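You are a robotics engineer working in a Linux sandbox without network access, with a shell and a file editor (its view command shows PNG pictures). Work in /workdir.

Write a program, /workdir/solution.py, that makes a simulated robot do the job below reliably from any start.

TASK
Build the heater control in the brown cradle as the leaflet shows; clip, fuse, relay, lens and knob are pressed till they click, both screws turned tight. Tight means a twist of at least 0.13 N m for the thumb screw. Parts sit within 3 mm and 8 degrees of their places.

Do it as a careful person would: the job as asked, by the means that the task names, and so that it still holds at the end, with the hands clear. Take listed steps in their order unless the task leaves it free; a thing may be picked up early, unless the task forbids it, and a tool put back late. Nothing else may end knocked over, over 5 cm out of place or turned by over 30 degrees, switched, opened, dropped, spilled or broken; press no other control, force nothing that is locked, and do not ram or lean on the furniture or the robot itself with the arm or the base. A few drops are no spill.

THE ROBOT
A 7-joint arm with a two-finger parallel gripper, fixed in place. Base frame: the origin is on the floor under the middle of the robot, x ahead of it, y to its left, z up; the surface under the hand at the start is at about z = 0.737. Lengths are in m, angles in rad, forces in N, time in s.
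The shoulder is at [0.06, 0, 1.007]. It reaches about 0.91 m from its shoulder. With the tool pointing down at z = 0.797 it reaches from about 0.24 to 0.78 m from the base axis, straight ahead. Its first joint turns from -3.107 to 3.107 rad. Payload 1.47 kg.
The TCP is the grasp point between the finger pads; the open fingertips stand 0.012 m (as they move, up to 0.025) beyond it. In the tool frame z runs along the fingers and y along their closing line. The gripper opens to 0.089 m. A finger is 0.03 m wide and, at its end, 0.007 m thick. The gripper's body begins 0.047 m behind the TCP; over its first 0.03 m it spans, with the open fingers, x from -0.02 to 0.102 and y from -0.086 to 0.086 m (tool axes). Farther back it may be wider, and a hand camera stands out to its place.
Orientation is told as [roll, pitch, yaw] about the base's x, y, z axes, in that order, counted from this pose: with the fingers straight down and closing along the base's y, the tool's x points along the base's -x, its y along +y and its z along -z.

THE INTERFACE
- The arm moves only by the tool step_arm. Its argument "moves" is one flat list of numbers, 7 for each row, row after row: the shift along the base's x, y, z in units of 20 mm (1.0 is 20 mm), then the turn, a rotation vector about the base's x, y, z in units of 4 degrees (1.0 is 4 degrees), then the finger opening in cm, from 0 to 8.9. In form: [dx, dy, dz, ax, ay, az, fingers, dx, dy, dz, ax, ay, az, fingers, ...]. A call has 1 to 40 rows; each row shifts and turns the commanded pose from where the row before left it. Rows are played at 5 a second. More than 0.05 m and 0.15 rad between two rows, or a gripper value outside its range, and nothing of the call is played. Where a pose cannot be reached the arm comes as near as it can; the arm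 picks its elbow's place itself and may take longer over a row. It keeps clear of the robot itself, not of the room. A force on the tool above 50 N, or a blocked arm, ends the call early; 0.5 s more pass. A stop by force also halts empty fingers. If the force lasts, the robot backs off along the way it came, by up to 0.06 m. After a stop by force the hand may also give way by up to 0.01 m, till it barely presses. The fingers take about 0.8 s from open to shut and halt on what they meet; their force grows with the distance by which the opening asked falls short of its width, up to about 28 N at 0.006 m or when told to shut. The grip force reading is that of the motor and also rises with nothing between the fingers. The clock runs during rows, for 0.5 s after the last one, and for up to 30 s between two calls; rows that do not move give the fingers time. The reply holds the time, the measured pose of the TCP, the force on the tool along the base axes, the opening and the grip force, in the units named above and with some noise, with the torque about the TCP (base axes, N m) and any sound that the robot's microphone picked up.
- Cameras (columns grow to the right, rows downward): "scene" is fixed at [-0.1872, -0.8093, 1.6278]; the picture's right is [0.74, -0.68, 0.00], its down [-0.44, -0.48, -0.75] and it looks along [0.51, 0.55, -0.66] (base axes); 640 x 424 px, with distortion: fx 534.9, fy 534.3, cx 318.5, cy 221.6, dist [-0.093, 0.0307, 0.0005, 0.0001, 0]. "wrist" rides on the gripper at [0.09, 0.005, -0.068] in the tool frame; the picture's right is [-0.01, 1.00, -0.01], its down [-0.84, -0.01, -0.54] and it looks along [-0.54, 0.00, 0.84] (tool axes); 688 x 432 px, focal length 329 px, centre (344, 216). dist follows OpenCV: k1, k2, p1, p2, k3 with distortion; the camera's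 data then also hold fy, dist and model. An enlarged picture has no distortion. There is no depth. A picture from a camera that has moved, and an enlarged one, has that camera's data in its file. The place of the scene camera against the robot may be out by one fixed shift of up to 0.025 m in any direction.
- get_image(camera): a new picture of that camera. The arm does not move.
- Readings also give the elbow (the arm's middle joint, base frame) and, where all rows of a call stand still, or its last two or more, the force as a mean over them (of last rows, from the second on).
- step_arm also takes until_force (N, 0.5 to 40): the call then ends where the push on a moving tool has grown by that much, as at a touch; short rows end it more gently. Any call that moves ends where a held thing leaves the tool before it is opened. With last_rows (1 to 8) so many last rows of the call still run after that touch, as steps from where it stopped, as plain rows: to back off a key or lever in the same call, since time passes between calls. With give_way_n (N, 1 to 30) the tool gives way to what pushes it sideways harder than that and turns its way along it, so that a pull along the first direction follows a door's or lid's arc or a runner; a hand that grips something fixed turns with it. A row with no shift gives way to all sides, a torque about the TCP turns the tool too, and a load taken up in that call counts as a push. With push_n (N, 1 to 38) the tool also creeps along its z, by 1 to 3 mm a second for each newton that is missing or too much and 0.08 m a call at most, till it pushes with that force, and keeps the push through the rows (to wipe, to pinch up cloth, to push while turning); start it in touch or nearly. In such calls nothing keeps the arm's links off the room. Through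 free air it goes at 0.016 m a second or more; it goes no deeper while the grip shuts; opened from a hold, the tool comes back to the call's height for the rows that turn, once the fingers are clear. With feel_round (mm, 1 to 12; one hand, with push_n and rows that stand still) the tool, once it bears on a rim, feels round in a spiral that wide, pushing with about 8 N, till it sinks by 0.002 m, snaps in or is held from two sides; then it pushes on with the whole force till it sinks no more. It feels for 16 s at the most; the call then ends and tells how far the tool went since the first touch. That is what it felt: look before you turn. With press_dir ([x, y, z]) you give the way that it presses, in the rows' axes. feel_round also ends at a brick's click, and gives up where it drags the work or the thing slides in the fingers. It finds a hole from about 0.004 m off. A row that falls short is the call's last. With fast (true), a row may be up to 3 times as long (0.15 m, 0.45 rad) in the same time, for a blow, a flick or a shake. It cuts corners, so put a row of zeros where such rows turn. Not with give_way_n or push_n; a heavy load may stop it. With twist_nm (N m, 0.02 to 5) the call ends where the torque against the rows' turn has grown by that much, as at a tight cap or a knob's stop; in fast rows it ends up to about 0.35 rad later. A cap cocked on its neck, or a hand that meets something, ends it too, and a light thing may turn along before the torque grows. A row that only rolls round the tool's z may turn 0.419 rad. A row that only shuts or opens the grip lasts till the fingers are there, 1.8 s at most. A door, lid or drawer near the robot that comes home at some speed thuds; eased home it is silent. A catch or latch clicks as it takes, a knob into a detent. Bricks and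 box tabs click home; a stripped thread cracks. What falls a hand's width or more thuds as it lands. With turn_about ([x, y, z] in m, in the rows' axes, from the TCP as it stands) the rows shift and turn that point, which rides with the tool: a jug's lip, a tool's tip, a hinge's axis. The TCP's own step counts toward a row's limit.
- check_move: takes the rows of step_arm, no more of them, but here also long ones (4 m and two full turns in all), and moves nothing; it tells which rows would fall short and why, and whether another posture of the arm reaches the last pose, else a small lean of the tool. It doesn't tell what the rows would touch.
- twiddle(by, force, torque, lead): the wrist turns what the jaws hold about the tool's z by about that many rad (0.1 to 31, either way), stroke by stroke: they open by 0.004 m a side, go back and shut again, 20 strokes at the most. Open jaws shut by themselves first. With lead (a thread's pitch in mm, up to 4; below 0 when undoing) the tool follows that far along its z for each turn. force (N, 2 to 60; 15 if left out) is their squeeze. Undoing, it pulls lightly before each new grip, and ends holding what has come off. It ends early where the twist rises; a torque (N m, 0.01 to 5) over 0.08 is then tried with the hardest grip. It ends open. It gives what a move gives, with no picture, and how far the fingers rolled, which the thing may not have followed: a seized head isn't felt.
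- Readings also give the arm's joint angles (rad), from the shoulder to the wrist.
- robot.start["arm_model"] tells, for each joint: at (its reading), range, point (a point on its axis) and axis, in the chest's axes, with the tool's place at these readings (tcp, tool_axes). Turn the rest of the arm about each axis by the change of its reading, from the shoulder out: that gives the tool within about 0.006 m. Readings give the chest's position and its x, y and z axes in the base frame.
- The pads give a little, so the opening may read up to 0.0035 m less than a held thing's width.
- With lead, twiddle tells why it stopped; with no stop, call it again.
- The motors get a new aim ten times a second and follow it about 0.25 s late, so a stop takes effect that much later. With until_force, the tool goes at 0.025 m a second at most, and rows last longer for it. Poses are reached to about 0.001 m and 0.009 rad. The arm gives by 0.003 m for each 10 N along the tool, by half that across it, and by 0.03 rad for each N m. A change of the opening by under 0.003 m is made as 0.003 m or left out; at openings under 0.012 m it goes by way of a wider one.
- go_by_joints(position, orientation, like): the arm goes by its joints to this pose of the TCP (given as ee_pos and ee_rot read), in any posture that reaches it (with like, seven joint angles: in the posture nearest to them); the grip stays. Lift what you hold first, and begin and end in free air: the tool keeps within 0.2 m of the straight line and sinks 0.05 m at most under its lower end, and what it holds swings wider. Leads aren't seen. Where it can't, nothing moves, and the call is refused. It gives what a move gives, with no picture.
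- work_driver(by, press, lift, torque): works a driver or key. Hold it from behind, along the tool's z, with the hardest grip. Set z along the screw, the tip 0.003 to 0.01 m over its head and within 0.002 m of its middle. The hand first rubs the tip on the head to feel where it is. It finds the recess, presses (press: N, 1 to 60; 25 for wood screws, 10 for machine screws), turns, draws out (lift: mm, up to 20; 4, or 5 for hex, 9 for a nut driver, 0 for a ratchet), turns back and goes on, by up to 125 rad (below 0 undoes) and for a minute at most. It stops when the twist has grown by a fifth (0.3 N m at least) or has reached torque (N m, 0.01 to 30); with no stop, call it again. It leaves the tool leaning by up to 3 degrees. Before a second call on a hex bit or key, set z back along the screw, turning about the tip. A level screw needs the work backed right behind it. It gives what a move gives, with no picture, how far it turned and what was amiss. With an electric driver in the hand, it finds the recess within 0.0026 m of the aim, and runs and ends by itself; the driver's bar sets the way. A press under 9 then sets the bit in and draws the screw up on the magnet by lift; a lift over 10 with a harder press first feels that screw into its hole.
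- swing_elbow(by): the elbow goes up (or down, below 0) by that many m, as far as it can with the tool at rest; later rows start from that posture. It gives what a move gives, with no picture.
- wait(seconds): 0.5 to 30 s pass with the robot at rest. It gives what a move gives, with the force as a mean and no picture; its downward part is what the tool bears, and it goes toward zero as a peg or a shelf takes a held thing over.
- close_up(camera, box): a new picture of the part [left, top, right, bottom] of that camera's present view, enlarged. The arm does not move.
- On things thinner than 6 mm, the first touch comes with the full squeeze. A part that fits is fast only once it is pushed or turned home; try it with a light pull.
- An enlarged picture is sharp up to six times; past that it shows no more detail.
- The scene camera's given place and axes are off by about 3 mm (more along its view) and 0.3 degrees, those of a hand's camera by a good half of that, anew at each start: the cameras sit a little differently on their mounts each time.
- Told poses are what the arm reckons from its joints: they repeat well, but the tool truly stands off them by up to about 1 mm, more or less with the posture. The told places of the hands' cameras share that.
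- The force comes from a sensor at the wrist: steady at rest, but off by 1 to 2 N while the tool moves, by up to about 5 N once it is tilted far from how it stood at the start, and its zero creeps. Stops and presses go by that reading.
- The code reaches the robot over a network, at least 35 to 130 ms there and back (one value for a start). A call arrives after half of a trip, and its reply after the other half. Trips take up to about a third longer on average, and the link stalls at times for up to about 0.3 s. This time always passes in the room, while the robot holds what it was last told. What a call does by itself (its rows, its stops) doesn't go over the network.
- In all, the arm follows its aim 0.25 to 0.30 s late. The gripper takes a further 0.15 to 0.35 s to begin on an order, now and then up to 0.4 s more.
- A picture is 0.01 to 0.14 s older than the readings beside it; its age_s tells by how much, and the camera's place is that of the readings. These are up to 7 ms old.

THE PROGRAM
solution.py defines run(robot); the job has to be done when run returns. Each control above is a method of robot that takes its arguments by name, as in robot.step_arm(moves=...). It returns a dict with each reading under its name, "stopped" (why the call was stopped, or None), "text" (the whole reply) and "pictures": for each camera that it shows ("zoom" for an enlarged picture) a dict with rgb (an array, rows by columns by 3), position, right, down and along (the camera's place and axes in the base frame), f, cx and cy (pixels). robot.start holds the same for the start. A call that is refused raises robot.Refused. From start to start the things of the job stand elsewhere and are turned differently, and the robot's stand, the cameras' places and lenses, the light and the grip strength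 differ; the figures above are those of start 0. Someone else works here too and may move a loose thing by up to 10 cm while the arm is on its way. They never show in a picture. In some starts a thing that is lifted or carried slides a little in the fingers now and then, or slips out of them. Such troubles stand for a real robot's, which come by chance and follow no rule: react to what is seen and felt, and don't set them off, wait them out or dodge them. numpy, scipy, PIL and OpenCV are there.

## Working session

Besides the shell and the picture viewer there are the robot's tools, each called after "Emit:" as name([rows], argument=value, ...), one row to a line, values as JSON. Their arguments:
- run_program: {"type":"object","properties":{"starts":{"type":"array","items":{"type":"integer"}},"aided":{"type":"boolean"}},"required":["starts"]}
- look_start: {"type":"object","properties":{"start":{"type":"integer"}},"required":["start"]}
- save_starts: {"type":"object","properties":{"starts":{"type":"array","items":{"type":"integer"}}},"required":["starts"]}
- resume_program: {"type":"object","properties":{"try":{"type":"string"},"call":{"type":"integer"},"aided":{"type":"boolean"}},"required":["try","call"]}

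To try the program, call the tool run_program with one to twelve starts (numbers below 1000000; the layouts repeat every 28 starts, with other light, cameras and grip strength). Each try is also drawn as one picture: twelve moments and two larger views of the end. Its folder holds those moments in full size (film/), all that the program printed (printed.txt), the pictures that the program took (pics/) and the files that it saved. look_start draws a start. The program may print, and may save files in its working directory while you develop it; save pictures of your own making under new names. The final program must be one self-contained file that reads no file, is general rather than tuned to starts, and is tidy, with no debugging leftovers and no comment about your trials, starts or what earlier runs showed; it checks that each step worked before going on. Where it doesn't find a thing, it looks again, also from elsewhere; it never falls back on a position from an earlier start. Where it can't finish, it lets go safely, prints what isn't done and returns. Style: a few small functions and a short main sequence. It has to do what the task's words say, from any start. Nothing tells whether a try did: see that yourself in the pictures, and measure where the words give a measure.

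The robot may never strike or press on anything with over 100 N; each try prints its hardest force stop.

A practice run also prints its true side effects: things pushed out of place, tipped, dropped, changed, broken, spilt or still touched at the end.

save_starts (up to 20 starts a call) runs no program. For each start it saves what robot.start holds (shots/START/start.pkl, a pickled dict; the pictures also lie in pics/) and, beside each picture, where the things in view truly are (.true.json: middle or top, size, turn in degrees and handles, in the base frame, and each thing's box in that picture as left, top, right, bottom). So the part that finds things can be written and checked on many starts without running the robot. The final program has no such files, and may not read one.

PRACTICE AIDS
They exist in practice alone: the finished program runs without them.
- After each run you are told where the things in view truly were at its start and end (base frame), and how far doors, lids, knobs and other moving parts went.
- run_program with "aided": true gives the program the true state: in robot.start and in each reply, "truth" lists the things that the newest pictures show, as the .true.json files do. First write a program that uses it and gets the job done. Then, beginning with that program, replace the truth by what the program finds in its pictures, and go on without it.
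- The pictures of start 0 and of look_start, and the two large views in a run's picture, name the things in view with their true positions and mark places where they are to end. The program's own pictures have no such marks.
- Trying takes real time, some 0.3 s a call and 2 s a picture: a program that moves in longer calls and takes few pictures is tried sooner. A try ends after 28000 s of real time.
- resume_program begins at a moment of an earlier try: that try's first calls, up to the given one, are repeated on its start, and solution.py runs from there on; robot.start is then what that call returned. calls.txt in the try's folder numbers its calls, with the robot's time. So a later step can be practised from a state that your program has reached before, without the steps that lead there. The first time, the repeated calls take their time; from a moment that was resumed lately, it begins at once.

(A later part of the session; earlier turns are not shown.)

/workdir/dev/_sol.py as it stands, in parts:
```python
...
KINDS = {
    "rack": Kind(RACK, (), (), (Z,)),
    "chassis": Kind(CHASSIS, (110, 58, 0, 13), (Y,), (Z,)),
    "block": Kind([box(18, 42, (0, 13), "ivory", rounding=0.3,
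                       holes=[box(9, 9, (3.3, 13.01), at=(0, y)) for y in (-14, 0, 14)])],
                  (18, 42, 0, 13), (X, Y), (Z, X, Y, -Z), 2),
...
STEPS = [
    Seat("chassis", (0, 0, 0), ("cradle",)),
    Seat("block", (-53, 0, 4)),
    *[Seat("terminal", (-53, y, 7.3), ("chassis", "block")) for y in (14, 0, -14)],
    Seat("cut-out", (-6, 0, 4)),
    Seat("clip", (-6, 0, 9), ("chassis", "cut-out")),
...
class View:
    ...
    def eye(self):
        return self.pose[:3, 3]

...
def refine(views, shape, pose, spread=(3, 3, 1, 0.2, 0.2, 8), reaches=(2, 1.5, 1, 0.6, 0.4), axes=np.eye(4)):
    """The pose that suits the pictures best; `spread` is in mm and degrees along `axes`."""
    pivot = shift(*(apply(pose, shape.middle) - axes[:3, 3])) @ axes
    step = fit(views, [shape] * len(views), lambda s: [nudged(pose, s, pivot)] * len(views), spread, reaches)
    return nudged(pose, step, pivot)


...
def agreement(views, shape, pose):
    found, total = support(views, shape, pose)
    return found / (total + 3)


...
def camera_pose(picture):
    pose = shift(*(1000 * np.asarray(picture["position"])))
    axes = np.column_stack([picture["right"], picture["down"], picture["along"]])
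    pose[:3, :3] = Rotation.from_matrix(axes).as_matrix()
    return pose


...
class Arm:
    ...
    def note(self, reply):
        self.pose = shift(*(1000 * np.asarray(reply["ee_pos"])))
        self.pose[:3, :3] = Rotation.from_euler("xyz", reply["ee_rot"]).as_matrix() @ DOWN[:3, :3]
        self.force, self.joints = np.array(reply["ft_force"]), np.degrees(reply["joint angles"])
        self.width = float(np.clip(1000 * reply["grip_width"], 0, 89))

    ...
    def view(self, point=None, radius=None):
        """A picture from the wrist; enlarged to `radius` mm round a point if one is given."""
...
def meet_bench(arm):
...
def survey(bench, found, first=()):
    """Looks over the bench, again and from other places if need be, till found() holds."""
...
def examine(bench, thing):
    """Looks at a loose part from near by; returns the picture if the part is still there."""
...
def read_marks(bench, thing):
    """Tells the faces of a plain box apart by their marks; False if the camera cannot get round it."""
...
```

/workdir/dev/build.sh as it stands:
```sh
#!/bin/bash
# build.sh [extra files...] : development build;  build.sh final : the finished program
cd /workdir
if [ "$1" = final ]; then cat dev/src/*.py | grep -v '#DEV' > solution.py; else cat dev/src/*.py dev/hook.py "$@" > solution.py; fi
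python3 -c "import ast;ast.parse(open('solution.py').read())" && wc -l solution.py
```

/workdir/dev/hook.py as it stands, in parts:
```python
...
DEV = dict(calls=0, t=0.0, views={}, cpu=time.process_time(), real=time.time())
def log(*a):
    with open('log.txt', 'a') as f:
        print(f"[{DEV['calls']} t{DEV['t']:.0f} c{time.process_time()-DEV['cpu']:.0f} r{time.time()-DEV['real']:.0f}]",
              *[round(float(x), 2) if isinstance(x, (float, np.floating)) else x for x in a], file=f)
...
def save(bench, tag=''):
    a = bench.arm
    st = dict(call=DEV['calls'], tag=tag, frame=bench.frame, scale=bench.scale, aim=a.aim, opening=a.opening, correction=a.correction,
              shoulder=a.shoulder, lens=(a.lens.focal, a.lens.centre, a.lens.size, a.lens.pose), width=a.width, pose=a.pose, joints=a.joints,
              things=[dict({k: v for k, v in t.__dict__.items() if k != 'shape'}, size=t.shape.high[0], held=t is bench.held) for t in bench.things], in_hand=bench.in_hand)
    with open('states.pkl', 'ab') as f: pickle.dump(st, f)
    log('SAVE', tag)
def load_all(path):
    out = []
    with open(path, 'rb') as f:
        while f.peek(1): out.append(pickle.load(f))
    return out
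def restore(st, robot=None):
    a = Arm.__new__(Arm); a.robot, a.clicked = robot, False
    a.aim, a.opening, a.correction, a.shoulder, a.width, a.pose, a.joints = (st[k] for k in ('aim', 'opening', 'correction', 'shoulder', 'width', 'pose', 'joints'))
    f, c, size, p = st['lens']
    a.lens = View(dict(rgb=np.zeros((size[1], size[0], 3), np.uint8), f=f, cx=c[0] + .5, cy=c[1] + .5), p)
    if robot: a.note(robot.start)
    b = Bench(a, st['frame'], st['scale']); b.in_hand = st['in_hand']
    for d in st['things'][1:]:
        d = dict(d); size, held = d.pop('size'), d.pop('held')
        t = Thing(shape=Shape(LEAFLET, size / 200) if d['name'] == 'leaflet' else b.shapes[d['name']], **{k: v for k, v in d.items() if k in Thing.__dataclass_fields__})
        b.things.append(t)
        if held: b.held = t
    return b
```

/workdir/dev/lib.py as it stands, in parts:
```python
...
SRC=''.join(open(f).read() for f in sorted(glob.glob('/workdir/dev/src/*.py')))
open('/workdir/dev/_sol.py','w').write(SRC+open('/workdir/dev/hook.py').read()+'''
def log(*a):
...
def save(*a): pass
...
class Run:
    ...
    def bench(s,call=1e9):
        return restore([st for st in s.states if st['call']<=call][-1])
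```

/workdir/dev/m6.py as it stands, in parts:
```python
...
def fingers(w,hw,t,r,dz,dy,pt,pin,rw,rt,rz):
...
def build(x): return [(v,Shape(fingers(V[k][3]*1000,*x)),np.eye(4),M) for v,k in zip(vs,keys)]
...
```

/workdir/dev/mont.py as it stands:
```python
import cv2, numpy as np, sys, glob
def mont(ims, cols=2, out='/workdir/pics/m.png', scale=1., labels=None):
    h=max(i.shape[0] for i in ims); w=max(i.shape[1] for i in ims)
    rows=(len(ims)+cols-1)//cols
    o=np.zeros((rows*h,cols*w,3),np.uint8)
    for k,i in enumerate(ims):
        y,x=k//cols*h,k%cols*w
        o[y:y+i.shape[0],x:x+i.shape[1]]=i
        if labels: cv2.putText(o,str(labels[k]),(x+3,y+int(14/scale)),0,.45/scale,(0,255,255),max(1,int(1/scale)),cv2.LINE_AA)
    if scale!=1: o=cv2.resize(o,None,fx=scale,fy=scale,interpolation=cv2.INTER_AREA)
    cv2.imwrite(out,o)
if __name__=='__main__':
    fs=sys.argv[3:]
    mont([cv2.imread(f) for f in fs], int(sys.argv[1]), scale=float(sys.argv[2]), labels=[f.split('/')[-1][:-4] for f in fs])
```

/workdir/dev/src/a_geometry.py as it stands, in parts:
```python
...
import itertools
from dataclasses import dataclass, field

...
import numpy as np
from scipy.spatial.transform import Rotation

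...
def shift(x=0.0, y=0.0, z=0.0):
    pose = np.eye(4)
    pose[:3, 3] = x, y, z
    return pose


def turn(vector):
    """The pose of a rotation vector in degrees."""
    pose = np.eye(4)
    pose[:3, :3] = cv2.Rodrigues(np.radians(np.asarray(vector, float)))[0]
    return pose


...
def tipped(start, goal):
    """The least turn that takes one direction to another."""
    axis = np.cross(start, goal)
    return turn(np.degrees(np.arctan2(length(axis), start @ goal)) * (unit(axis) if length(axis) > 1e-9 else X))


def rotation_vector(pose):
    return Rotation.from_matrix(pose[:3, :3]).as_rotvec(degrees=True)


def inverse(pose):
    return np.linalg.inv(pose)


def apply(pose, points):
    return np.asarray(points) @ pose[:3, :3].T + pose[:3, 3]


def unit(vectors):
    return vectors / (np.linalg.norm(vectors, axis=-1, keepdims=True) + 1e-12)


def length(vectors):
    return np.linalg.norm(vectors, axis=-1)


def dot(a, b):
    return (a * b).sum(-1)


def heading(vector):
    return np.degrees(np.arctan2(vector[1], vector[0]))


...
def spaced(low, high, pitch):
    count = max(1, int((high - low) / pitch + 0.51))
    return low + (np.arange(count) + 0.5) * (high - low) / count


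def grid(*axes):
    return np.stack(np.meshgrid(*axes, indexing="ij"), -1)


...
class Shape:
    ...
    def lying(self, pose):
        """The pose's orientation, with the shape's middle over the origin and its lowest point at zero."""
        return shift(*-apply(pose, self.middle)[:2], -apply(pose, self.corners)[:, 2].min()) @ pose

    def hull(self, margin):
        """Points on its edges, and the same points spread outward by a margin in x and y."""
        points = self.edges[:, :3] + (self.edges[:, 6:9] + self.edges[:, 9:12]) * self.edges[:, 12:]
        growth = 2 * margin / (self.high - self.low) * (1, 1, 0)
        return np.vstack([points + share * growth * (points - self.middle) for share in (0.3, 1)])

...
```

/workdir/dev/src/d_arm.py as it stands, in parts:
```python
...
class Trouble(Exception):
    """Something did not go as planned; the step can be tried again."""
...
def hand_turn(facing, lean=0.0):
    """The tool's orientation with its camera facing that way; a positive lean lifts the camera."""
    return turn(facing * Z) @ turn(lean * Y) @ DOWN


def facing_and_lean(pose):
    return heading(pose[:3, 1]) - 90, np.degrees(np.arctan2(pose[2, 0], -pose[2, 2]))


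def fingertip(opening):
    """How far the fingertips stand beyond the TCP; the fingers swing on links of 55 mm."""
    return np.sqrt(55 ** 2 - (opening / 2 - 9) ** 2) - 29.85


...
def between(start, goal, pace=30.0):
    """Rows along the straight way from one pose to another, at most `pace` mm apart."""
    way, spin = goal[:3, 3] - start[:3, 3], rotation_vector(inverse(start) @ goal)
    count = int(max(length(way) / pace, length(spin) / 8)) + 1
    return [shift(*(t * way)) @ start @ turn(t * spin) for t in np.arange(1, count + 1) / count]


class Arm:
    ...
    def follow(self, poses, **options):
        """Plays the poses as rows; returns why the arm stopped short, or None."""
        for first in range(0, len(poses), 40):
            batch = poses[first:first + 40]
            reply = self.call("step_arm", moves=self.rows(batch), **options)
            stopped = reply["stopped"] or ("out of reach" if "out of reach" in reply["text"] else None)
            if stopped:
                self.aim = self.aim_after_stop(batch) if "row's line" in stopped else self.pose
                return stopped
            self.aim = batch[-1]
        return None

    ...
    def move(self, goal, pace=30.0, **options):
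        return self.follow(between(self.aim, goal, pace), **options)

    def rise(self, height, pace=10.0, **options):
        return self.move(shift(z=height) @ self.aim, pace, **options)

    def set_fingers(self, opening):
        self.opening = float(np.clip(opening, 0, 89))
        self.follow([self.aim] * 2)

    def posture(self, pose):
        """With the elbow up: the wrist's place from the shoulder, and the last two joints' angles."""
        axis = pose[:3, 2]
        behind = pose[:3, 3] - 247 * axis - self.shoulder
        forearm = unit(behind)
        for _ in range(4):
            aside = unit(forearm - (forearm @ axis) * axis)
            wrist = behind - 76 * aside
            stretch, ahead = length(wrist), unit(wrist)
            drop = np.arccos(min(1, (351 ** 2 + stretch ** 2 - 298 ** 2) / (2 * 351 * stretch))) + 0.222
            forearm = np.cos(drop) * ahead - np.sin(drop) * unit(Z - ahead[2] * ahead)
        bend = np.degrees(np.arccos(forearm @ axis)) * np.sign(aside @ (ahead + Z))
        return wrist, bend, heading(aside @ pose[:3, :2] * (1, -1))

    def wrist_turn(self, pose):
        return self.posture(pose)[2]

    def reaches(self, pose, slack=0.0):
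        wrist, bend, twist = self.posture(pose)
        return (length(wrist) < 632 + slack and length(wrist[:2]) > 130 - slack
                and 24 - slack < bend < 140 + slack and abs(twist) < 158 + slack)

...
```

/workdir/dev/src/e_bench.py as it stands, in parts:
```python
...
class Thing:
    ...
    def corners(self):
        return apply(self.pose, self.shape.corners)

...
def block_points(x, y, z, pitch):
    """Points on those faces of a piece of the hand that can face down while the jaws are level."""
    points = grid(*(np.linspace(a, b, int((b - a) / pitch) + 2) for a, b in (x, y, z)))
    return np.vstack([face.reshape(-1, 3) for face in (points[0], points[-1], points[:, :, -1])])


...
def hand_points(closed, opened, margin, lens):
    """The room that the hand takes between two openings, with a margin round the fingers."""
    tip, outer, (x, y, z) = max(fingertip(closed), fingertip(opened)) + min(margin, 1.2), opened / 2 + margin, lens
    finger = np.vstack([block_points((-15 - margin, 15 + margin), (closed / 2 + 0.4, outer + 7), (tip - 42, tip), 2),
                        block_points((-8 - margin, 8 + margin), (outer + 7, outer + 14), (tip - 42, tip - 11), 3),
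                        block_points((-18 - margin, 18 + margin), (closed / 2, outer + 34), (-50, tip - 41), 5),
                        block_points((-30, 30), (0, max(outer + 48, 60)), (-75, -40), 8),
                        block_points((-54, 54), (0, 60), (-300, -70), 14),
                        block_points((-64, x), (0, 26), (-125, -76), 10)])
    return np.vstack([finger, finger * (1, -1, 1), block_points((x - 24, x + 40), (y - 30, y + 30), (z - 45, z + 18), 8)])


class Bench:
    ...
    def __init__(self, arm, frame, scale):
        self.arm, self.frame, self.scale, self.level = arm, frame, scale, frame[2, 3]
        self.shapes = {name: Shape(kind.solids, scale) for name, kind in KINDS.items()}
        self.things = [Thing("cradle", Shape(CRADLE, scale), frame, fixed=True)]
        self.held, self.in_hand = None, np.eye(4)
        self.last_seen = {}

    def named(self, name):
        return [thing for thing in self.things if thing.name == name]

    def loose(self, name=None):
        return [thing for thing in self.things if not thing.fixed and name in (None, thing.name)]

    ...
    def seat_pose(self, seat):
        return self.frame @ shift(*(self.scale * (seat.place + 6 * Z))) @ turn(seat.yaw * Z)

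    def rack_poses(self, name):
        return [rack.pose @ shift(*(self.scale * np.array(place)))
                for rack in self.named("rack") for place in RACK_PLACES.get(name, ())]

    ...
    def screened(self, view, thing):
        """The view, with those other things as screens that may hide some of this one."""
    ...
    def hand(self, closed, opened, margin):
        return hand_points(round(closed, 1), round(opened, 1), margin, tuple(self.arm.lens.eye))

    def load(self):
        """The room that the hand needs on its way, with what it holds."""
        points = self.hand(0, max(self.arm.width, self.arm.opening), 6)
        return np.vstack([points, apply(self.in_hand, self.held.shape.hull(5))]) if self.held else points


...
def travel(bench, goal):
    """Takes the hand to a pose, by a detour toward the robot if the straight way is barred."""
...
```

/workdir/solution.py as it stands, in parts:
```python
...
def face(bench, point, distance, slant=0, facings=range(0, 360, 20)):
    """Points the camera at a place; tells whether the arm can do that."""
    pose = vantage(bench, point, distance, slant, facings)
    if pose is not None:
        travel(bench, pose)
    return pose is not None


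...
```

View /workdir/pics/m.png

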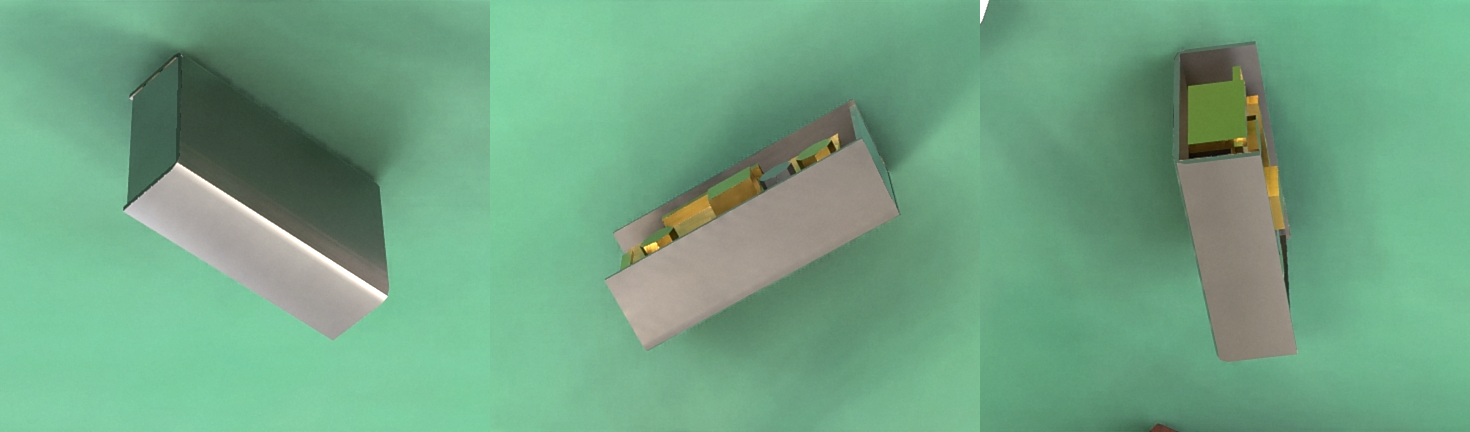

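```bash
cd /workdir && wc -l dev/src/* && grep -n "^def \|^class " dev/src/g_search.py dev/src/e_bench.py | cut -d: -f3 | tr '\n' ';'
```

```text
  213 dev/src/a_geometry.py
  119 dev/src/b_kit.py
  158 dev/src/c_vision.py
  168 dev/src/d_arm.py
  182 dev/src/e_bench.py
  131 dev/src/f_setup.py
  262 dev/src/g_search.py
 1233 total
def ground_heights(bench, view, without=());def unlikeness(tone, ground);def contrast(view, heights);class Patch;def patches(bench, view);def outline_matches(bench, view, patch);def colour_match(view, thing, ground);def guesses(bench, view, patch, ground);def explained(view, thing, energy);def identify(bench, view, patch);def enter(bench, thing);def inspect(bench);def survey(bench, found, first=());def examine(bench, thing);def busyness(view, thing, normal);def read_marks(bench, thing);class Thing;def relief_patch(thing, pose_key);class Relief;def block_points(x, y, z, pitch);def hand_points(closed, opened, margin, lens);class Bench;def arched(bench, relief, stops);def travel(bench, goal);def effort(arm, goal);def vantage(bench, point, distance, slant, facings=range(0, 360, 20));
```

```bash
cd /workdir && cat > dev/src/h_grip.py <<'E'


# ---------------------------------------------------------------- choosing how to take a part

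MARGINS = {3.0: 0.0, 1.5: 0.1, 0.5: 0.25}       # room round the fingers, and the cost of having no more
LEANS = 0, 10, -10, 20, -20, 30, -30, 40, 50, 60


@dataclass
class Station:
    """A pose of a part at which the hand takes it or lets it go."""
    cost: float
    pose: np.ndarray
    lift: float         # how much higher than wished the hand must be there
    opening: float
    twist: float


@dataclass
class Grip:
    merit: float
    in_hand: np.ndarray
    width: float
    start: Station
    goal: Station


def alike_poses(kind, pose):
    return [pose @ turn(yaw * Z) for yaw in range(0, 360, 360 // kind.alike)]


def levelled(kind, pose):
    """The nearest pose in which a part of this kind rests on level ground."""
    up = pose[2, :3]
    if kind.jaws:
        rests = X, Y, Z, -X, -Y, -Z
    else:
        rests = apply(turn(heading(up) * Z), [Z, *kind.ups])
    return pose @ tipped(max(rests, key=up.dot), up)


def upright(thing):
    return thing.pose[2, 2] > 0.9


def jaw_face(bench, thing, way):
    """The width that jaws closing along `way` meet, and points 1 mm apart on the face that they bear on."""
    kind, shape = thing.kind, thing.shape
    width, depth, bottom, top = bench.scale * np.array(kind.hold)
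    middle, size = (bottom + top) / 2 * Z, np.array([width, depth, top - bottom])
    if way[2] or kind.jaws and np.abs(np.dot(kind.jaws, way)).max() < 0.9:
        middle, size = shape.middle, shape.high - shape.low
    across = X if way[2] else np.cross(way, Z)
    axes = np.array([across, np.cross(way, across)])
    sides = length(axes * size) * (bool(kind.jaws or way[2]), 1)
    return length(way * size), middle + grid(*(spaced(-side / 2, side / 2, 1) for side in sides)).reshape(-1, 2) @ axes


def wished_hold(pose, way, width, face, lean, offset):
    """The part's pose in the hand when the fingers reach as far down its face as is useful."""
    placed, facing = apply(pose, face), heading(pose[:3, :3] @ way) - 90
    corner = 15 * abs(np.sin(np.radians(lean)))
    height = max(placed[:, 2].min() - 3 * (np.ptp(placed[:, 2]) < 3) + corner, placed[:, 2].max() - 13)
    tool = shift(*placed.mean(0)[:2], height) @ turn(facing * Z) @ shift(offset) @ hand_turn(0, lean)
    return shift(z=fingertip(width)) @ inverse(tool) @ pose


def roomiest(bench, relief, poses, in_hand, width, twist, steepest=62):
    """The best of a part's poses for the hand that holds it, or None if it can be at none of them."""
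    stations = []
    for pose in poses:
        tool = pose @ inverse(in_hand)
        lean = facing_and_lean(tool)[1]
        if abs(tool[2, 1]) > 0.05 or not max(-34, -steepest) < lean < steepest or not bench.arm.reaches(tool):
            continue
        _, bend, new_twist = bench.arm.posture(tool)
        for margin, cost in MARGINS.items():
            opening = width + 2 * margin + 2.2
            lift = max(0, relief.lift(bench.hand(width, opening, margin), tool))
            cost += lift / 10 + abs(new_twist - twist) / 2000 + max(0, 50 - bend) / 300
            stations.append(Station(cost, pose, lift, opening, new_twist))
            if not lift:
                break
    return min(stations, key=lambda station: station.cost, default=None)


def tried_grip(bench, relief, starts, goals, in_hand, width, face, steepest):
    """The grip that is nearest to the wished one and leaves the hand clear at both ends, or None."""
    start = roomiest(bench, relief, starts, in_hand, width, bench.arm.wrist_turn(bench.arm.aim))
    if start is None or start.lift > 14:
        return None
    in_hand = in_hand @ shift(*(-start.lift * start.pose[2, :3]))
    goal = roomiest(bench, relief, goals, in_hand, width, start.twist, steepest)
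    if goal is None:
        return None
    in_hand = in_hand @ shift(*(-goal.lift * goal.pose[2, :3]))
    if relief.lift(bench.hand(width, start.opening, 0.5), start.pose @ inverse(in_hand)) > 0.01:
        return None
    ridge = np.linalg.matrix_rank(face - face[0], 0.1) == 1
    x, _, z = apply(in_hand, face).T
    borne = (np.abs(x) < 15 - 2 * ridge) & (z < fingertip(width) - 2 * ridge)
    bearing = min(1, borne.sum() / min(0.8 * len(face), 10 if ridge else 140))
    costs = start.cost + goal.cost - (start.lift + goal.lift) / 10
    return Grip(bearing - costs, in_hand, width, start, goal) if bearing > 0.22 else None


def plan_grip(bench, thing, goals, steepest=62, pose=None):
    """The best grip by which a part can be taken from where it lies to one of the goals, or None."""
    kind, relief, best = thing.kind, bench.relief(thing), None
    pose = levelled(kind, thing.pose if pose is None else pose)
    if pose[2, 2] > 0.9:
        starts = alike_poses(kind, pose)
        ways = [apply(turn(yaw * Z), Y) for yaw in range(0, 360 // kind.alike, 90 if kind.jaws else 20)]
    else:
        starts, ways = [pose], [way for way in (X, Y, Z, -X, -Y, -Z) if abs(way @ pose[2, :3]) < 0.1]
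    options = sorted((abs(lean) / 100 + abs(offset) / 70 + 0.3 * abs(way[2]), lean, offset, i)
                     for lean in LEANS for offset in range(-12, 13, 3) for i, way in enumerate(ways))
    faces = [jaw_face(bench, thing, way) for way in ways]
    for cost, lean, offset, i in options:
        if best and 1 - cost < best.merit + 0.02:
            break
        if faces[i][0] < 75:
            in_hand = wished_hold(pose, ways[i], *faces[i], lean, offset)
            grip = tried_grip(bench, relief, starts, goals, in_hand, *faces[i], steepest)
            if grip and (best is None or grip.merit - cost > best.merit):
                grip.merit, best = grip.merit - cost, grip
    return best


def free_places(bench, thing, up):
    """For each of a few clear and handy spots on the bench, the poses in which a part could be left there."""
    spots = apply(bench.frame, grid(*(np.arange(low + 60, high - 60, 20) for low, high in bench.AREA), 0).reshape(-1, 3))
    spots = spots[np.abs(length((spots - bench.arm.shoulder)[:, :2]) - 500) < 130]
    others = np.vstack([apply(other.pose, other.shape.edges[::4, :3]) for other in bench.things if other is not thing])
    room = KDTree(others[:, :2]).query(spots[:, :2])[0]
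    merit = np.minimum(room, thing.shape.radius + 60) - length(spots - thing.middle) / 10
    rest, relief, outline = thing.shape.lying(tipped(up, Z)), bench.relief(thing), thing.shape.hull(10)
    for _ in range(8):
        spot = spots[merit.argmax()]
        merit[length(spots - spot) < 50] = -np.inf
        poses = [shift(*spot) @ turn(yaw * Z) @ rest for yaw in range(0, 360, 30)]
        yield [pose for pose in poses if relief.lift(outline, pose) < 1]


def grip_to_bench(bench, thing, up, pose=None):
    grips = (plan_grip(bench, thing, goals, pose=pose) for goals in free_places(bench, thing, up))
    return next(filter(None, grips), None)


def grip_to_stand(bench, thing, pose=None):
    """A grip that stands a lying part up, in the rack if it cannot stand alone; one on its head is laid down."""
    if thing.pose[2, 2] < -0.9:
        return grip_to_bench(bench, thing, min(thing.kind.ups, key=lambda up: abs(up[2])), pose)
    if thing.name not in ("screw", "plunger"):
        return grip_to_bench(bench, thing, Z, pose)
    holes = [hole for hole in bench.rack_poses(thing.name) if bench.relief(thing).lift(np.zeros((1, 3)), hole) < 1]
    return plan_grip(bench, thing, [goal for hole in holes for goal in alike_poses(thing.kind, hole)], pose=pose)


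def grip_for_another(bench, thing, next_grip):
    """A grip that moves a part, lying as it does, to a pose from which next_grip(pose) finds a way on."""
    for poses in free_places(bench, thing, levelled(thing.kind, thing.pose)[2, :3]):
        while grip := plan_grip(bench, thing, poses):
            if next_grip(grip.goal.pose):
                return grip
            poses = [pose for pose in poses if np.sum(pose[:3, :3] * grip.goal.pose[:3, :3]) < 2.5]
    return None
E
cat > dev/src/i_handle.py <<'E'


# ---------------------------------------------------------------- handling parts

def settle(arm, goal, points):
    """Comes down to a pose till these points of the tool are nearer their places than the arm cares for."""
    aim = goal
    for _ in range(5):
        arm.follow([*between(arm.aim, shift(z=3) @ aim, 10), shift(z=1.5) @ aim, aim])
        miss = length((apply(goal, points) - apply(arm.pose, points))[:, :2]).max()
        log('  settle', miss)  #DEV
        if miss < 0.15 + length(np.ptp(points, axis=0)) / 1000:
            return
        aim = goal @ inverse(arm.pose) @ aim


def take(bench, thing, grip, first_view):
    """Looks at a part once more from over it, and picks it up."""
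    arm, shape = bench.arm, thing.shape
    to_tool = inverse(levelled(thing.kind, thing.pose)) @ grip.start.pose @ inverse(grip.in_hand)
    tool = grip.start.pose @ inverse(grip.in_hand)
    above = shift(z=bench.relief().lift(bench.hand(0, grip.start.opening, 3), tool) + 4)
    arm.opening = grip.start.opening
    travel(bench, shift(z=12) @ above @ tool)
    views = [bench.screened(view, thing) for view in (first_view, arm.view(thing.middle, shape.radius + 5))]
    tilt = 4 if thing.corners[:, 2].min() > bench.level + 3 else 0.3
    thing.pose = refine(views, shape, thing.pose, (2, 2, 1, tilt, tilt, 4))
    log(' take', thing.name, views[1].number, np.array([agreement([view], shape, thing.pose) for view in views]), 'foot', thing.corners[:, 2].min() - bench.level, thing.pose[2, :3])  #DEV
    if agreement(views[1:], shape, thing.pose) < 0.3:
        raise Trouble(f"the {thing.name} has moved")
    tool = levelled(thing.kind, thing.pose) @ to_tool
    if grip.start.opening < grip.width + 6:
        settle(arm, above @ tool, [24 * Z])
    else:
        arm.move(above @ tool, 8)
    arm.move(inverse(above) @ arm.aim, 4, until_force=4)
    if arm.pose[2, 3] > tool[2, 3] + 2:
        raise Trouble(f"the fingers met something by the {thing.name}")
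    start = levelled(thing.kind, thing.pose) @ to_tool @ grip.in_hand
    error = inverse(arm.pose) @ thing.pose @ inverse(levelled(thing.kind, thing.pose)) @ start @ inverse(grip.in_hand)
    arm.set_fingers(grip.width - 8)
    log(' shut', arm.width, grip.width, error[:3, 3], rotation_vector(error), arm.force)  #DEV
    if abs(arm.width + 1 - grip.width) > 3:
        arm.set_fingers(grip.start.opening)
        raise Trouble(f"the jaws missed the {thing.name}")
    bench.held, bench.grip = thing, grip
    bench.in_hand = shift(*error[:3, 3] * (1, 0, 1)) @ turn(rotation_vector(error) * Y) @ grip.in_hand
    carefully(arm.rise(above[2, 3] + 6, 6))


def carefully(stopped):
    if stopped:
        raise Trouble(f"the arm stopped: {stopped}")


def check_hold(bench):
    """Measures how the held part sits between the fingers."""
    arm, thing = bench.arm, bench.held
    thing.pose = before = arm.pose @ bench.in_hand
    views = [arm.view(thing.middle, thing.shape.radius + 6)]
    thing.pose = refine(views, thing.shape, before, (1, 0.5, 0.15, 0.5, 2, 0.5), axes=arm.pose)
    quality = agreement(views, thing.shape, thing.pose)
    log(' hold', thing.name, views[0].number, quality, arm.pose[:3, :3].T @ (thing.middle - apply(before, thing.shape.middle)), rotation_vector(inverse(arm.pose) @ thing.pose @ inverse(bench.in_hand)), arm.width)  #DEV
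    if quality < 0.3:
        raise Trouble(f"the {thing.name} has slipped")
    bench.in_hand = inverse(arm.pose) @ thing.pose


def true_goal(bench, goal, hosts):
    """A pose on other things, corrected by where the camera sees them from here."""
    view, change, depth = bench.arm.view(goal[:3, 3], 35 + bench.held.shape.radius), np.eye(4), 1.0
    for host in (bench.named(name)[0] for name in hosts):
        views = [bench.screened(view, host)]
        seen = refine(views, host.shape, change @ host.pose, (1, 1, depth, 0.1, 0.1, 1), (1.5, 1, 0.7, 0.5, 0.3))
        log(' host', host.name, view.number, agreement(views, host.shape, seen), bench.frame[:3, :3].T @ (seen @ inverse(host.pose) @ goal - goal)[:3, 3], rotation_vector(inverse(host.pose) @ seen))  #DEV
        if agreement(views, host.shape, seen) > 0.3:
            change, depth = seen @ inverse(host.pose), 0.02
    return change @ goal


def bring(bench, goal, hosts=()):
    """Carries the held part to just over a pose and lowers it till it touches; returns the pose as measured."""
    arm, thing = bench.arm, bench.held
    above = shift(z=bench.relief().lift(thing.shape.hull(2), goal) + 3)
    if thing.name == "cover" and hosts:
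        travel(bench, shift(*(25 * Z - 70 * bench.frame[:3, 1])) @ above @ goal @ inverse(bench.in_hand))
        thing.pose = arm.pose @ bench.in_hand
        goal, hosts = true_goal(bench, goal, hosts), None
    travel(bench, shift(z=7) @ above @ goal @ inverse(bench.in_hand))
    check_hold(bench)
    if hosts:
        goal = true_goal(bench, goal, hosts)
    if hosts == ():
        arm.move(above @ goal @ inverse(bench.in_hand), 5)
    else:
        settle(arm, above @ goal @ inverse(bench.in_hand), apply(bench.in_hand, thing.shape.solids[0].corners))
    stopped = arm.rise(-above[2, 3] - 3, 2, until_force=3)
    log(' down', bool(stopped), misfit(bench, goal), arm.force)  #DEV
    return goal


def misfit(bench, goal):
    """How far the held part is from a pose, along the cradle's axes."""
    return bench.frame[:3, :3].T @ (bench.arm.pose @ bench.in_hand - goal)[:3, 3]


def let_go(bench, pose):
    arm, thing = bench.arm, bench.held
    arm.set_fingers(bench.grip.goal.opening)
    thing.pose, bench.held = pose, None
    arm.rise(bench.relief().lift(bench.load(), arm.aim) + 14, 6)


def carry_aside(bench, thing, grip, view):
    take(bench, thing, grip, view)
    in_rack = apply(grip.goal.pose, thing.shape.corners)[:, 2].min() > bench.level + 3
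    goal = bring(bench, grip.goal.pose, ("rack",) if in_rack else ())
    if in_rack:
        feel_in(bench, goal, 2)
    let_go(bench, grip.goal.pose)


def feel_in(bench, goal, proud):
    """Searches for the opening if the part has stopped more than `proud` over its place."""
    arm = bench.arm
    if misfit(bench, goal)[2] > proud:
        arm.follow([arm.aim] * 3, push_n=10, feel_round=3, press_dir=[0, 0, -1])
        log(' felt', misfit(bench, goal), arm.force)  #DEV
    if misfit(bench, goal)[2] > proud:
        raise Trouble(f"the {bench.held.name} does not go in")


def press_home(bench, goal):
    arm = bench.arm
    for force in (8, 16, 24, 32, 38):
        if arm.clicked:
            return
        arm.follow([arm.aim] * 4, push_n=force, press_dir=[0, 0, -1])
        log(' press', force, arm.clicked, misfit(bench, goal), arm.force)  #DEV
    if not arm.clicked:
        raise Trouble(f"the {bench.held.name} does not click")


def check_seat(bench, thing, goal):
    view = bench.screened(bench.arm.view(thing.middle, thing.shape.radius + 5), thing)
    seen = refine([view], thing.shape, goal, (1, 1, 1, 2, 2, 3))
    log(' seat', thing.name, view.number, agreement([view], thing.shape, seen), bench.frame[:3, :3].T @ apply(seen - goal, thing.shape.middle), rotation_vector(inverse(goal) @ seen))  #DEV


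def install(bench, thing, grip, view, seat):
    arm = bench.arm
    take(bench, thing, grip, view)
    arm.clicked = False
    goal = bring(bench, grip.goal.pose, seat.hosts)
    DEV['goal'] = goal; save(bench, f'touch {thing.name}')  #DEV
    if thing.name == "screw":
        for _ in range(4):
            reply = arm.call("twiddle", by=20, lead=1.0, torque=0.17, force=15)
            if "tight" in reply["text"] or reply["stopped"]: break
        arm.aim = arm.pose
    elif thing.kind.clicks:
        press_home(bench, goal)
    else:
        feel_in(bench, goal, 1.2)
    let_go(bench, grip.goal.pose)
    check_seat(bench, thing, goal)
    thing.fixed = True


def drag_nearer(bench, thing):
    raise Trouble("too far")
E
cat > dev/src/j_main.py <<'E'


# ---------------------------------------------------------------- the job

def locate(bench, name):
    """A loose part of this kind, looked for again if none is known."""
    survey(bench, lambda: bench.loose(name), [bench.last_seen[name]] if name in bench.last_seen else [])
    if not bench.loose(name):
        raise Trouble(f"no {name} is to be seen")
    return min(bench.loose(name), key=lambda thing: length(thing.middle - bench.arm.aim[:3, 3]) - 500 * upright(thing))


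def make_room(bench, thing):
    """Deals with a part that cannot be gripped where it lies."""
    if thing.shape.radius > 50 and length((thing.middle - bench.arm.shoulder)[:2]) > 680:
        return drag_nearer(bench, thing)
    raise Trouble(f"the {thing.name} cannot be gripped")


def put_aside(bench, thing, view, next_grip=lambda pose: True):
    grip = grip_for_another(bench, thing, next_grip)
    show('aside', thing, grip)  #DEV
    if grip:
        carry_aside(bench, thing, grip, view)
    else:
        make_room(bench, thing)


def advance(bench, seat):
    """Takes a part one move nearer to its seat; tells whether it is there."""
    strays = [thing for thing in bench.loose() if thing.shape.radius < 50 and thing.name != seat.name
              and np.all(np.abs(apply(inverse(bench.frame), thing.middle)[:2]) < bench.things[0].shape.high[:2])]
    thing = strays[0] if strays else locate(bench, seat.name)
    view = examine(bench, thing)
    if strays or thing.kind.marks and not thing.read and not read_marks(bench, thing):
        put_aside(bench, thing, view)
        return False

    def next_grip(pose):
        if not upright(thing):
            return grip_to_stand(bench, thing, pose)
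        goals = alike_poses(thing.kind, bench.seat_pose(seat))
        return plan_grip(bench, thing, goals, 32 if thing.shape.radius > 50 else 12, pose)

    grip = next_grip(thing.pose)
    show('grip', thing, grip)  #DEV
    if grip is None:
        put_aside(bench, thing, view, next_grip)
    elif upright(thing):
        install(bench, thing, grip, view, seat)
    else:
        carry_aside(bench, thing, grip, view)
    return thing.fixed


def fit_part(bench, seat):
    for _ in range(8):
        try:
            if advance(bench, seat):
                return
        except Trouble as trouble:
            log('TROUBLE', trouble)  #DEV
            if bench.held:
                raise
        save(bench, f'during {seat.name}')  #DEV
    raise Trouble(f"the {seat.name} could not be fitted")


def run(robot):
    bench = meet_bench(Arm(robot))
    survey(bench, lambda: len(bench.things) == len(STEPS) + 3)
    for seat in STEPS:
        fit_part(bench, seat)
E
python3 - <<'E'
p='/workdir/dev/src/a_geometry.py'; s=open(p).read()
s=s.replace("from scipy.spatial.transform","from scipy.spatial import KDTree\nfrom scipy.spatial.transform").replace("dataclass, field","dataclass")
open(p,'w').write(s)
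p='/workdir/dev/src/e_bench.py'; s=open(p).read()
s=s.replace("self.held, self.in_hand = None, np.eye(4)","self.held, self.grip, self.in_hand = None, None, np.eye(4)")
open(p,'w').write(s)
p='/workdir/dev/src/d_arm.py'; s=open(p).read()
s=s.replace("            self.aim = batch[-1]\n","            self.aim = self.pose if \"push_n\" in options else batch[-1]\n")
open(p,'w').write(s)
p='/workdir/dev/hook.py'; s=open(p).read()
s=s.replace("in_hand=bench.in_hand)","in_hand=bench.in_hand, goal=DEV.get('goal'), last_seen=bench.last_seen,\n              grip=bench.grip and dict(bench.grip.__dict__, start=bench.grip.start.__dict__, goal=bench.grip.goal.__dict__))")
s=s.replace("    for d in st['things'][1:]:","    DEV['goal'] = st.get('goal'); b.last_seen = st.get('last_seen', {})\n    if st.get('grip'): g = st['grip']; b.grip = Grip(**dict(g, start=Station(**g['start']), goal=Station(**g['goal'])))\n    for d in st['things'][1:]:")
s+='''def show(tag, thing, g):
    if g is None: return log(tag, thing.name, 'NONE')
    d = lambda s: f"f/l {np.array(facing_and_lean(s.pose @ inverse(g.in_hand))).round()} lift {s.lift:.1f} gap {s.opening - g.width:.0f} tw {s.twist:.0f}"
    log(tag, thing.name, f'merit {g.merit:.2f} w {g.width:.1f} mid', apply(g.in_hand, thing.shape.middle).round(1), '|', d(g.start), '|', d(g.goal))
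RESUME = None
def begin(robot):
    if robot.start['time'] > 1:
        run_dir, call = RESUME
        bench = restore([s for s in load_all(f'/workdir/runs/{run_dir}/states.pkl') if s['call'] == call][-1], robot)
        DEV['calls'] = call; save(bench, 'resumed')
        return bench
    bench = meet_bench(Arm(robot)); save(bench, 'met')
    survey(bench, lambda: len(bench.things) == len(STEPS) + 3)
    log('FOUND', len(bench.things) - 3, 'of', len(STEPS), [t.name for t in bench.loose() if not upright(t)])
    return bench
LAST = 99
def run(robot):
    try:
        bench = begin(robot)
        for seat in STEPS[sum(t.fixed for t in bench.things) - 3:LAST]:
            save(bench, f'before {seat.name}')
            fit_part(bench, seat)
        save(bench, 'end'); print('ALL DONE')
    except Exception:
        log(traceback.format_exc()); print(traceback.format_exc()[-300:])
'''
open(p,'w').write(s)
E
cat > /tmp/w.py <<'E'
import sys; sys.path.insert(0,'/workdir/dev')
from lib import *
DEV['verbose']=1
r=Run('014_start12'); b=r.bench()
b.things.append(Thing('rack',b.shapes['rack'],b.frame@shift(270,-80),True))
b.arm.aim=shift(450,200,900)@hand_turn(120)
for seat in STEPS:
    sh=b.shapes[seat.name]; k=KINDS[seat.name]
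    t=Thing(seat.name,sh,b.frame@shift(-230,-90)@turn(33*Z)@sh.lying(tipped(k.ups[0],Z))); b.things.append(t); t0=time.time()
    if not upright(t):
        g=grip_to_stand(b,t); show('   stand',t,g); t.pose=g.goal.pose
    g=plan_grip(b,t,alike_poses(k,b.seat_pose(seat)),12); show(f'{time.time()-t0:.1f}',t,g); t.pose=b.seat_pose(seat); t.fixed=True
E
python3 /tmp/w.py
```

```text
0.3 chassis merit 0.91 w 54.4 mid [-0.  -0.  11.7] | f/l [-196.    0.] lift 0.7 gap 8 tw 76 | f/l [-229.    0.] lift 5.6 gap 8 tw 84
0.4 block merit 0.19 w 39.4 mid [-6.   0.  27.6] | f/l [-196.    0.] lift 0.7 gap 8 tw 75 | f/l [-229.    0.] lift 8.4 gap 8 tw 88
0.2 terminal merit 0.23 w 7.5 mid [-6.   0.  25.6] | f/l [-196.    0.] lift 0.0 gap 8 tw 75 | f/l [-229.    0.] lift 8.1 gap 8 tw 88
0.2 terminal merit 0.19 w 7.5 mid [ 6.   0.  25.6] | f/l [-196.    0.] lift 0.0 gap 8 tw 77 | f/l [-139.    0.] lift 8.1 gap 8 tw -1
0.2 terminal merit 0.27 w 7.5 mid [ 0.   0.  25.6] | f/l [-196.    0.] lift 0.0 gap 8 tw 76 | f/l [-139.    0.] lift 8.1 gap 8 tw -1
0.0 cut-out merit 0.87 w 8.2 mid [ 0.  -0.  22.6] | f/l [-106.    0.] lift 0.0 gap 8 tw -14 | f/l [-139.    0.] lift 2.7 gap 8 tw -6
   stand clip NONETraceback (most recent call last):
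  File "/tmp/w.py", line 11, in <module>
    g=grip_to_stand(b,t); show('   stand',t,g); t.pose=g.goal.pose
                                                       ^^^^^^
AttributeError: 'NoneType' object has no attribute 'goal'
```

```bash
cd /workdir && sed -i 's/(closed \/ 2 + 0.4, outer + 7)/(closed \/ 2 - 1.4, outer + 7)/' dev/src/e_bench.py && cat > /tmp/w2.py <<'E'
import sys; sys.path.insert(0,'/workdir/dev')
from lib import *
for s in sorted(glob.glob('shots/*'),key=lambda s:int(s[6:])):
    st=pickle.load(open(s+'/start.pkl','rb')); a=Arm.__new__(Arm); a.note(st); P=inverse(a.pose)@camera_pose(st['pictures']['wrist']); print(s[6:],P[:3,3].round(),round(np.degrees(np.arccos(P[2,2]))),end='; ')
r=Run('014_start12'); b=r.bench(); print(b.arm.lens.eye)
for lean in (-34,-30,-20,50,60,65):
    P=apply(hand_turn(0,lean),b.hand(12,16,.5)); print(lean,P[:,2].min(),b.hand(12,16,.5)[P[:,2].argmin()])
E
python3 /tmp/w2.py
```

```text
0 [ 90.   5. -67.] 33; 1 [ 88.  -5. -66.] 36; 2 [ 93.   5. -69.] 28; 3 [ 91.   1. -69.] 27; 4 [ 88.   2. -69.] 28; 5 [ 86.  -3. -65.] 35; 6 [ 87.   6. -67.] 28; 7 [ 82.  -2. -63.] 32; 8 [ 90.  -2. -65.] 28; 9 [ 90.  -5. -68.] 27; 10 [ 87.   4. -69.] 30; 11 [ 83.   2. -64.] 27; 12 [ 86.   3. -69.] 26; 13 [ 89.   4. -64.] 32; 28 [ 92.   2. -70.] 30; 29 [ 87.  -2. -68.] 27; 30 [ 92.   2. -68.] 32; 31 [ 91.  -0. -65.] 30; 32 [ 89.   1. -68.] 31; 33 [ 82.   0. -63.] 29; 34 [ 91.   2. -67.] 32; 35 [ 83.  -3. -63.] 34; 36 [ 83.   1. -63.] 36; 37 [ 87.  -2. -69.] 27; 38 [ 84.   5. -63.] 29; 39 [ 82.   2. -64.] 28; 40 [ 88.  -2. -62.] 33; 41 [ 94.  -6. -69.] 36; 56 [ 85.  -3. -63.] 36; 57 [ 88.  -4. -67.] 34; 59 [ 88.  -2. -65.] 34; 62 [ 90.  -2. -64.] 35; 90 [ 82.  -1. -64.] 34; 118 [ 91.   0. -64.] 32; [ 85.91   3.84 -70.63]
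-34 -29.924766411657174 [15.5   4.6  25.64]
-30 -29.955677998089357 [15.5   4.6  25.64]
-20 -29.39588457839576 [15.5   4.6  25.64]
50 -28.355347050063784 [-15.5    4.6   25.64]
60 -26.24384792839384 [-15.5    4.6   25.64]
65 -25.88471047805243 [-64.   0. -76.]
```

```bash
cd /workdir && python3 - <<'E'
p='/workdir/dev/src/d_arm.py'; s=open(p).read()
s=s.replace('''        bend = np.degrees(np.arccos(forearm @ axis)) * np.sign(aside @ (ahead + Z))
''','''        over = unit(np.cross(forearm, axis)) @ unit(np.cross(Z, wrist)) < -0.3
        bend = np.degrees(np.arccos(forearm @ axis)) * (-1 if over else 1)
''')
open(p,'w').write(s)
E
python3 /tmp/w.py
```

```text
0.2 chassis merit 0.91 w 54.4 mid [-0.  -0.  11.7] | f/l [-196.    0.] lift 0.7 gap 8 tw 76 | f/l [-229.    0.] lift 5.6 gap 8 tw 84
0.3 block merit 0.19 w 39.4 mid [-6.   0.  27.6] | f/l [-196.    0.] lift 0.7 gap 8 tw 75 | f/l [-229.    0.] lift 8.4 gap 8 tw 88
0.2 terminal merit 0.23 w 7.5 mid [-6.   0.  25.6] | f/l [-196.    0.] lift 0.0 gap 8 tw 75 | f/l [-229.    0.] lift 8.1 gap 8 tw 88
0.2 terminal merit 0.14 w 7.5 mid [ 9.   0.  25.6] | f/l [-196.    0.] lift 0.0 gap 8 tw 77 | f/l [-139.    0.] lift 8.1 gap 8 tw -1
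0.2 terminal merit 0.14 w 7.5 mid [ 9.   0.  25.6] | f/l [-196.    0.] lift 0.0 gap 8 tw 77 | f/l [-139.    0.] lift 8.1 gap 8 tw -1
0.0 cut-out merit 0.87 w 8.2 mid [ 0.  -0.  22.6] | f/l [-106.    0.] lift 0.0 gap 8 tw -14 | f/l [-139.    0.] lift 2.7 gap 8 tw -6
   stand clip NONETraceback (most recent call last):
  File "/tmp/w.py", line 11, in <module>
    g=grip_to_stand(b,t); show('   stand',t,g); t.pose=g.goal.pose
                                                       ^^^^^^
AttributeError: 'NoneType' object has no attribute 'goal'
```

```bash
cd /workdir && cat > /tmp/w2.py <<'E'
import sys; sys.path.insert(0,'/workdir/dev')
from lib import *
r=Run('014_start12'); b=r.bench(); b.arm.aim=shift(450,200,900)@hand_turn(120)
sh=b.shapes['clip']; k=KINDS['clip']
t=Thing('clip',sh,b.frame@shift(-230,-90)@turn(33*Z)@sh.lying(tipped(k.ups[0],Z))); b.things.append(t)
goals=next(free_places(b,t,Z)); print(len(goals),goals[0][:3,3])
rel=b.relief(t)
for way in (X,-X):
  w,f=jaw_face(b,t,way)
  for lean in (-30,60):
    ih=wished_hold(t.pose,way,w,f,lean,0); tool=t.pose@inverse(ih)
    print(way,lean,np.array(facing_and_lean(tool)),b.arm.posture(tool),[(round(facing_and_lean(g@inverse(ih))[1]),b.arm.reaches(g@inverse(ih))) for g in goals[::3]])
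E
python3 /tmp/w2.py | sed 's/np.float64//g'
```

```text
12 [313.5  449.3  739.08]
[1. 0. 0.] -30 [-106.12  -30.  ] (array([264.22, 513.68,  13.14]), (83.36201116122442), (-8.994221842557302)) [(-120, np.False_), (-120, np.True_), (-120, np.False_), (-120, np.False_)]
[1. 0. 0.] 60 [-106.12   60.  ] (array([191.43, 254.72, -53.24]), (-45.702837061239514), (-172.4993412613049)) [(-30, np.True_), (-30, np.True_), (-30, np.False_), (-30, np.True_)]
[-1. -0. -0.] -30 [ 73.88 -30.  ] (array([217.63, 377.94,  12.41]), (9.674126624884078), (14.443806775170305)) [(60, np.False_), (60, np.True_), (60, np.False_), (60, np.True_)]
[-1. -0. -0.] 60 [73.88 60.  ] (array([296.53, 636.9 , -53.98]), (132.121691596615), (168.57963723449504)) [(150, np.False_), (150, np.False_), (150, np.False_), (150, np.False_)]
```

```bash
cd /workdir && python3 - <<'E'
s=open('/tmp/w.py').read()
s=s.replace("g=grip_to_stand(b,t); show","g=grip_to_stand(b,t)\n        if not g: g=grip_for_another(b,t,lambda p:grip_to_stand(b,t,p)); show('   aside',t,g); t.pose=g.goal.pose; g=grip_to_stand(b,t)\n        show")
open('/tmp/w.py','w').write(s)
E
cp /tmp/w.py dev/test_plan.py; python3 /tmp/w.py | tail -n +7
```

```text
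   aside clip NONETraceback (most recent call last):
  File "/tmp/w.py", line 12, in <module>
    if not g: g=grip_for_another(b,t,lambda p:grip_to_stand(b,t,p)); show('   aside',t,g); t.pose=g.goal.pose; g=grip_to_stand(b,t)
                                                                                                  ^^^^^^
AttributeError: 'NoneType' object has no attribute 'goal'
```

```bash
cd /workdir && cat >> /tmp/w2.py <<'E'
t.pose=b.frame@shift(-230,-90)@turn(123*Z)@sh.lying(tipped(k.ups[0],Z))
w,f=jaw_face(b,t,-X)
for off in (-12,-6,0,6,12):
    ih=wished_hold(t.pose,-X,w,f,-30,off)
    s=roomiest(b,rel,[t.pose],ih,w,0); ih=ih@shift(*(-s.lift*s.pose[2,:3])); g=roomiest(b,rel,goals,ih,w,0)
    ih2=ih@shift(*(-g.lift*g.pose[2,:3]))
    print(off,s.lift,g.lift,apply(ih,sh.middle),apply(ih2,sh.middle),rel.lift(b.hand(w,s.opening,.5),s.pose@inverse(ih2)))
E
python3 /tmp/w2.py | tail -5
```

```text
-12 2.0824741352253113 0 [-8.11  0.   35.03] [-8.11  0.   35.03] -1.8562177826490824
-6 2.0824741352253113 2.0352881743007174 [-2.92  0.   32.03] [-4.68  0.   33.04] -1.8562177826522657
0 2.0824741352253113 8.035288174300717 [ 2.28  0.   29.03] [-4.68 -0.   33.04] -1.8562177826617017
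6 2.0824741352253113 14.035288174300831 [ 7.47  0.   26.03] [-4.68 -0.   33.04] -1.8562177826711377
12 2.0824741352253113 20.035288174300717 [12.67  0.   23.03] [-4.68  0.   33.04] -1.8562177826805737
```

```bash
cd /workdir && python3 - <<'E'
p='/workdir/dev/src/h_grip.py'; s=open(p).read()
s=s.replace("LEANS = 0, 10, -10, 20, -20, 30, -30, 40, 50, 60","LEANS = 0, 10, -10, -15, 20, -20, -25, 30, -30, 40, 50, 60")
s=s.replace("steepest=62","steepest=76")
s=s.replace("+ max(0, 50 - bend) / 300","+ max(0, 50 - bend) / 300 + max(0, lean - 60) / 50")
a=s.index('def grip_to_bench'); b=s.index('def grip_for_another')
s=s[:a]+'''def rack_corners(bench, thing, up):
    """Poses of a part on the corners of the rack, where the fingers can reach down past it."""
    rack, rest, poses = bench.named("rack")[0], thing.shape.lying(tipped(up, Z)), []
    for sides, yaw in itertools.product(grid((-1, 1), (-1, 1)).reshape(4, 2), range(0, 360, 15)):
        turned = turn(yaw * Z) @ rest
        inset = (apply(turned, thing.shape.corners)[:, :2] * sides).max(0) + 2
        poses.append(rack.pose @ shift(*sides * (rack.shape.high[:2] - inset), 17 * bench.scale) @ turned)
    return poses


def grip_to_stand(bench, thing, pose):
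    """A grip that stands a lying part up, in the rack if it cannot stand alone; one on its head is laid down."""
    up = Z if thing.pose[2, 2] > -0.9 else min(thing.kind.ups, key=lambda up: abs(up[2]))
    if up[2] == 1 and thing.name in ("screw", "plunger"):
        goals = [goal for hole in bench.rack_poses(thing.name) for goal in alike_poses(thing.kind, hole)]
    else:
        goals = sum(itertools.islice(free_places(bench, thing, up), 2), rack_corners(bench, thing, up) * int(up[2]))
    relief, outline = bench.relief(thing), thing.shape.hull(-1)
    return plan_grip(bench, thing, [goal for goal in goals if relief.lift(outline, goal) < 1], pose=pose)


'''+s[b:]
open(p,'w').write(s)
p='/workdir/dev/src/e_bench.py'; s=open(p).read()
s=s.replace('''                        block_points((-54, 54), (0, 60), (-300, -70), 14),
                        block_points((-64, x), (0, 26), (-125, -76), 10)])''','''                        block_points((-44, 44), (0, 60), (-150, -70), 12),
                        block_points((-54, 54), (0, 60), (-300, -140), 14),
                        block_points((-60, x), (0, 24), (-125, -79), 10)])''')
open(p,'w').write(s)
E
python3 dev/test_plan.py | tail -n +7
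```

```text
Traceback (most recent call last):
  File "/workdir/dev/test_plan.py", line 11, in <module>
    g=grip_to_stand(b,t)
TypeError: grip_to_stand() missing 1 required positional argument: 'pose'
```

```bash
cd /workdir && sed -i 's/grip_to_stand(b,t)/grip_to_stand(b,t,t.pose)/g' dev/test_plan.py; python3 dev/test_plan.py | tail -n +7
```

```text
   aside clip NONETraceback (most recent call last):
  File "/workdir/dev/test_plan.py", line 12, in <module>
    if not g: g=grip_for_another(b,t,lambda p:grip_to_stand(b,t,p)); show('   aside',t,g); t.pose=g.goal.pose; g=grip_to_stand(b,t,t.pose)
                                                                                                  ^^^^^^
AttributeError: 'NoneType' object has no attribute 'goal'
```

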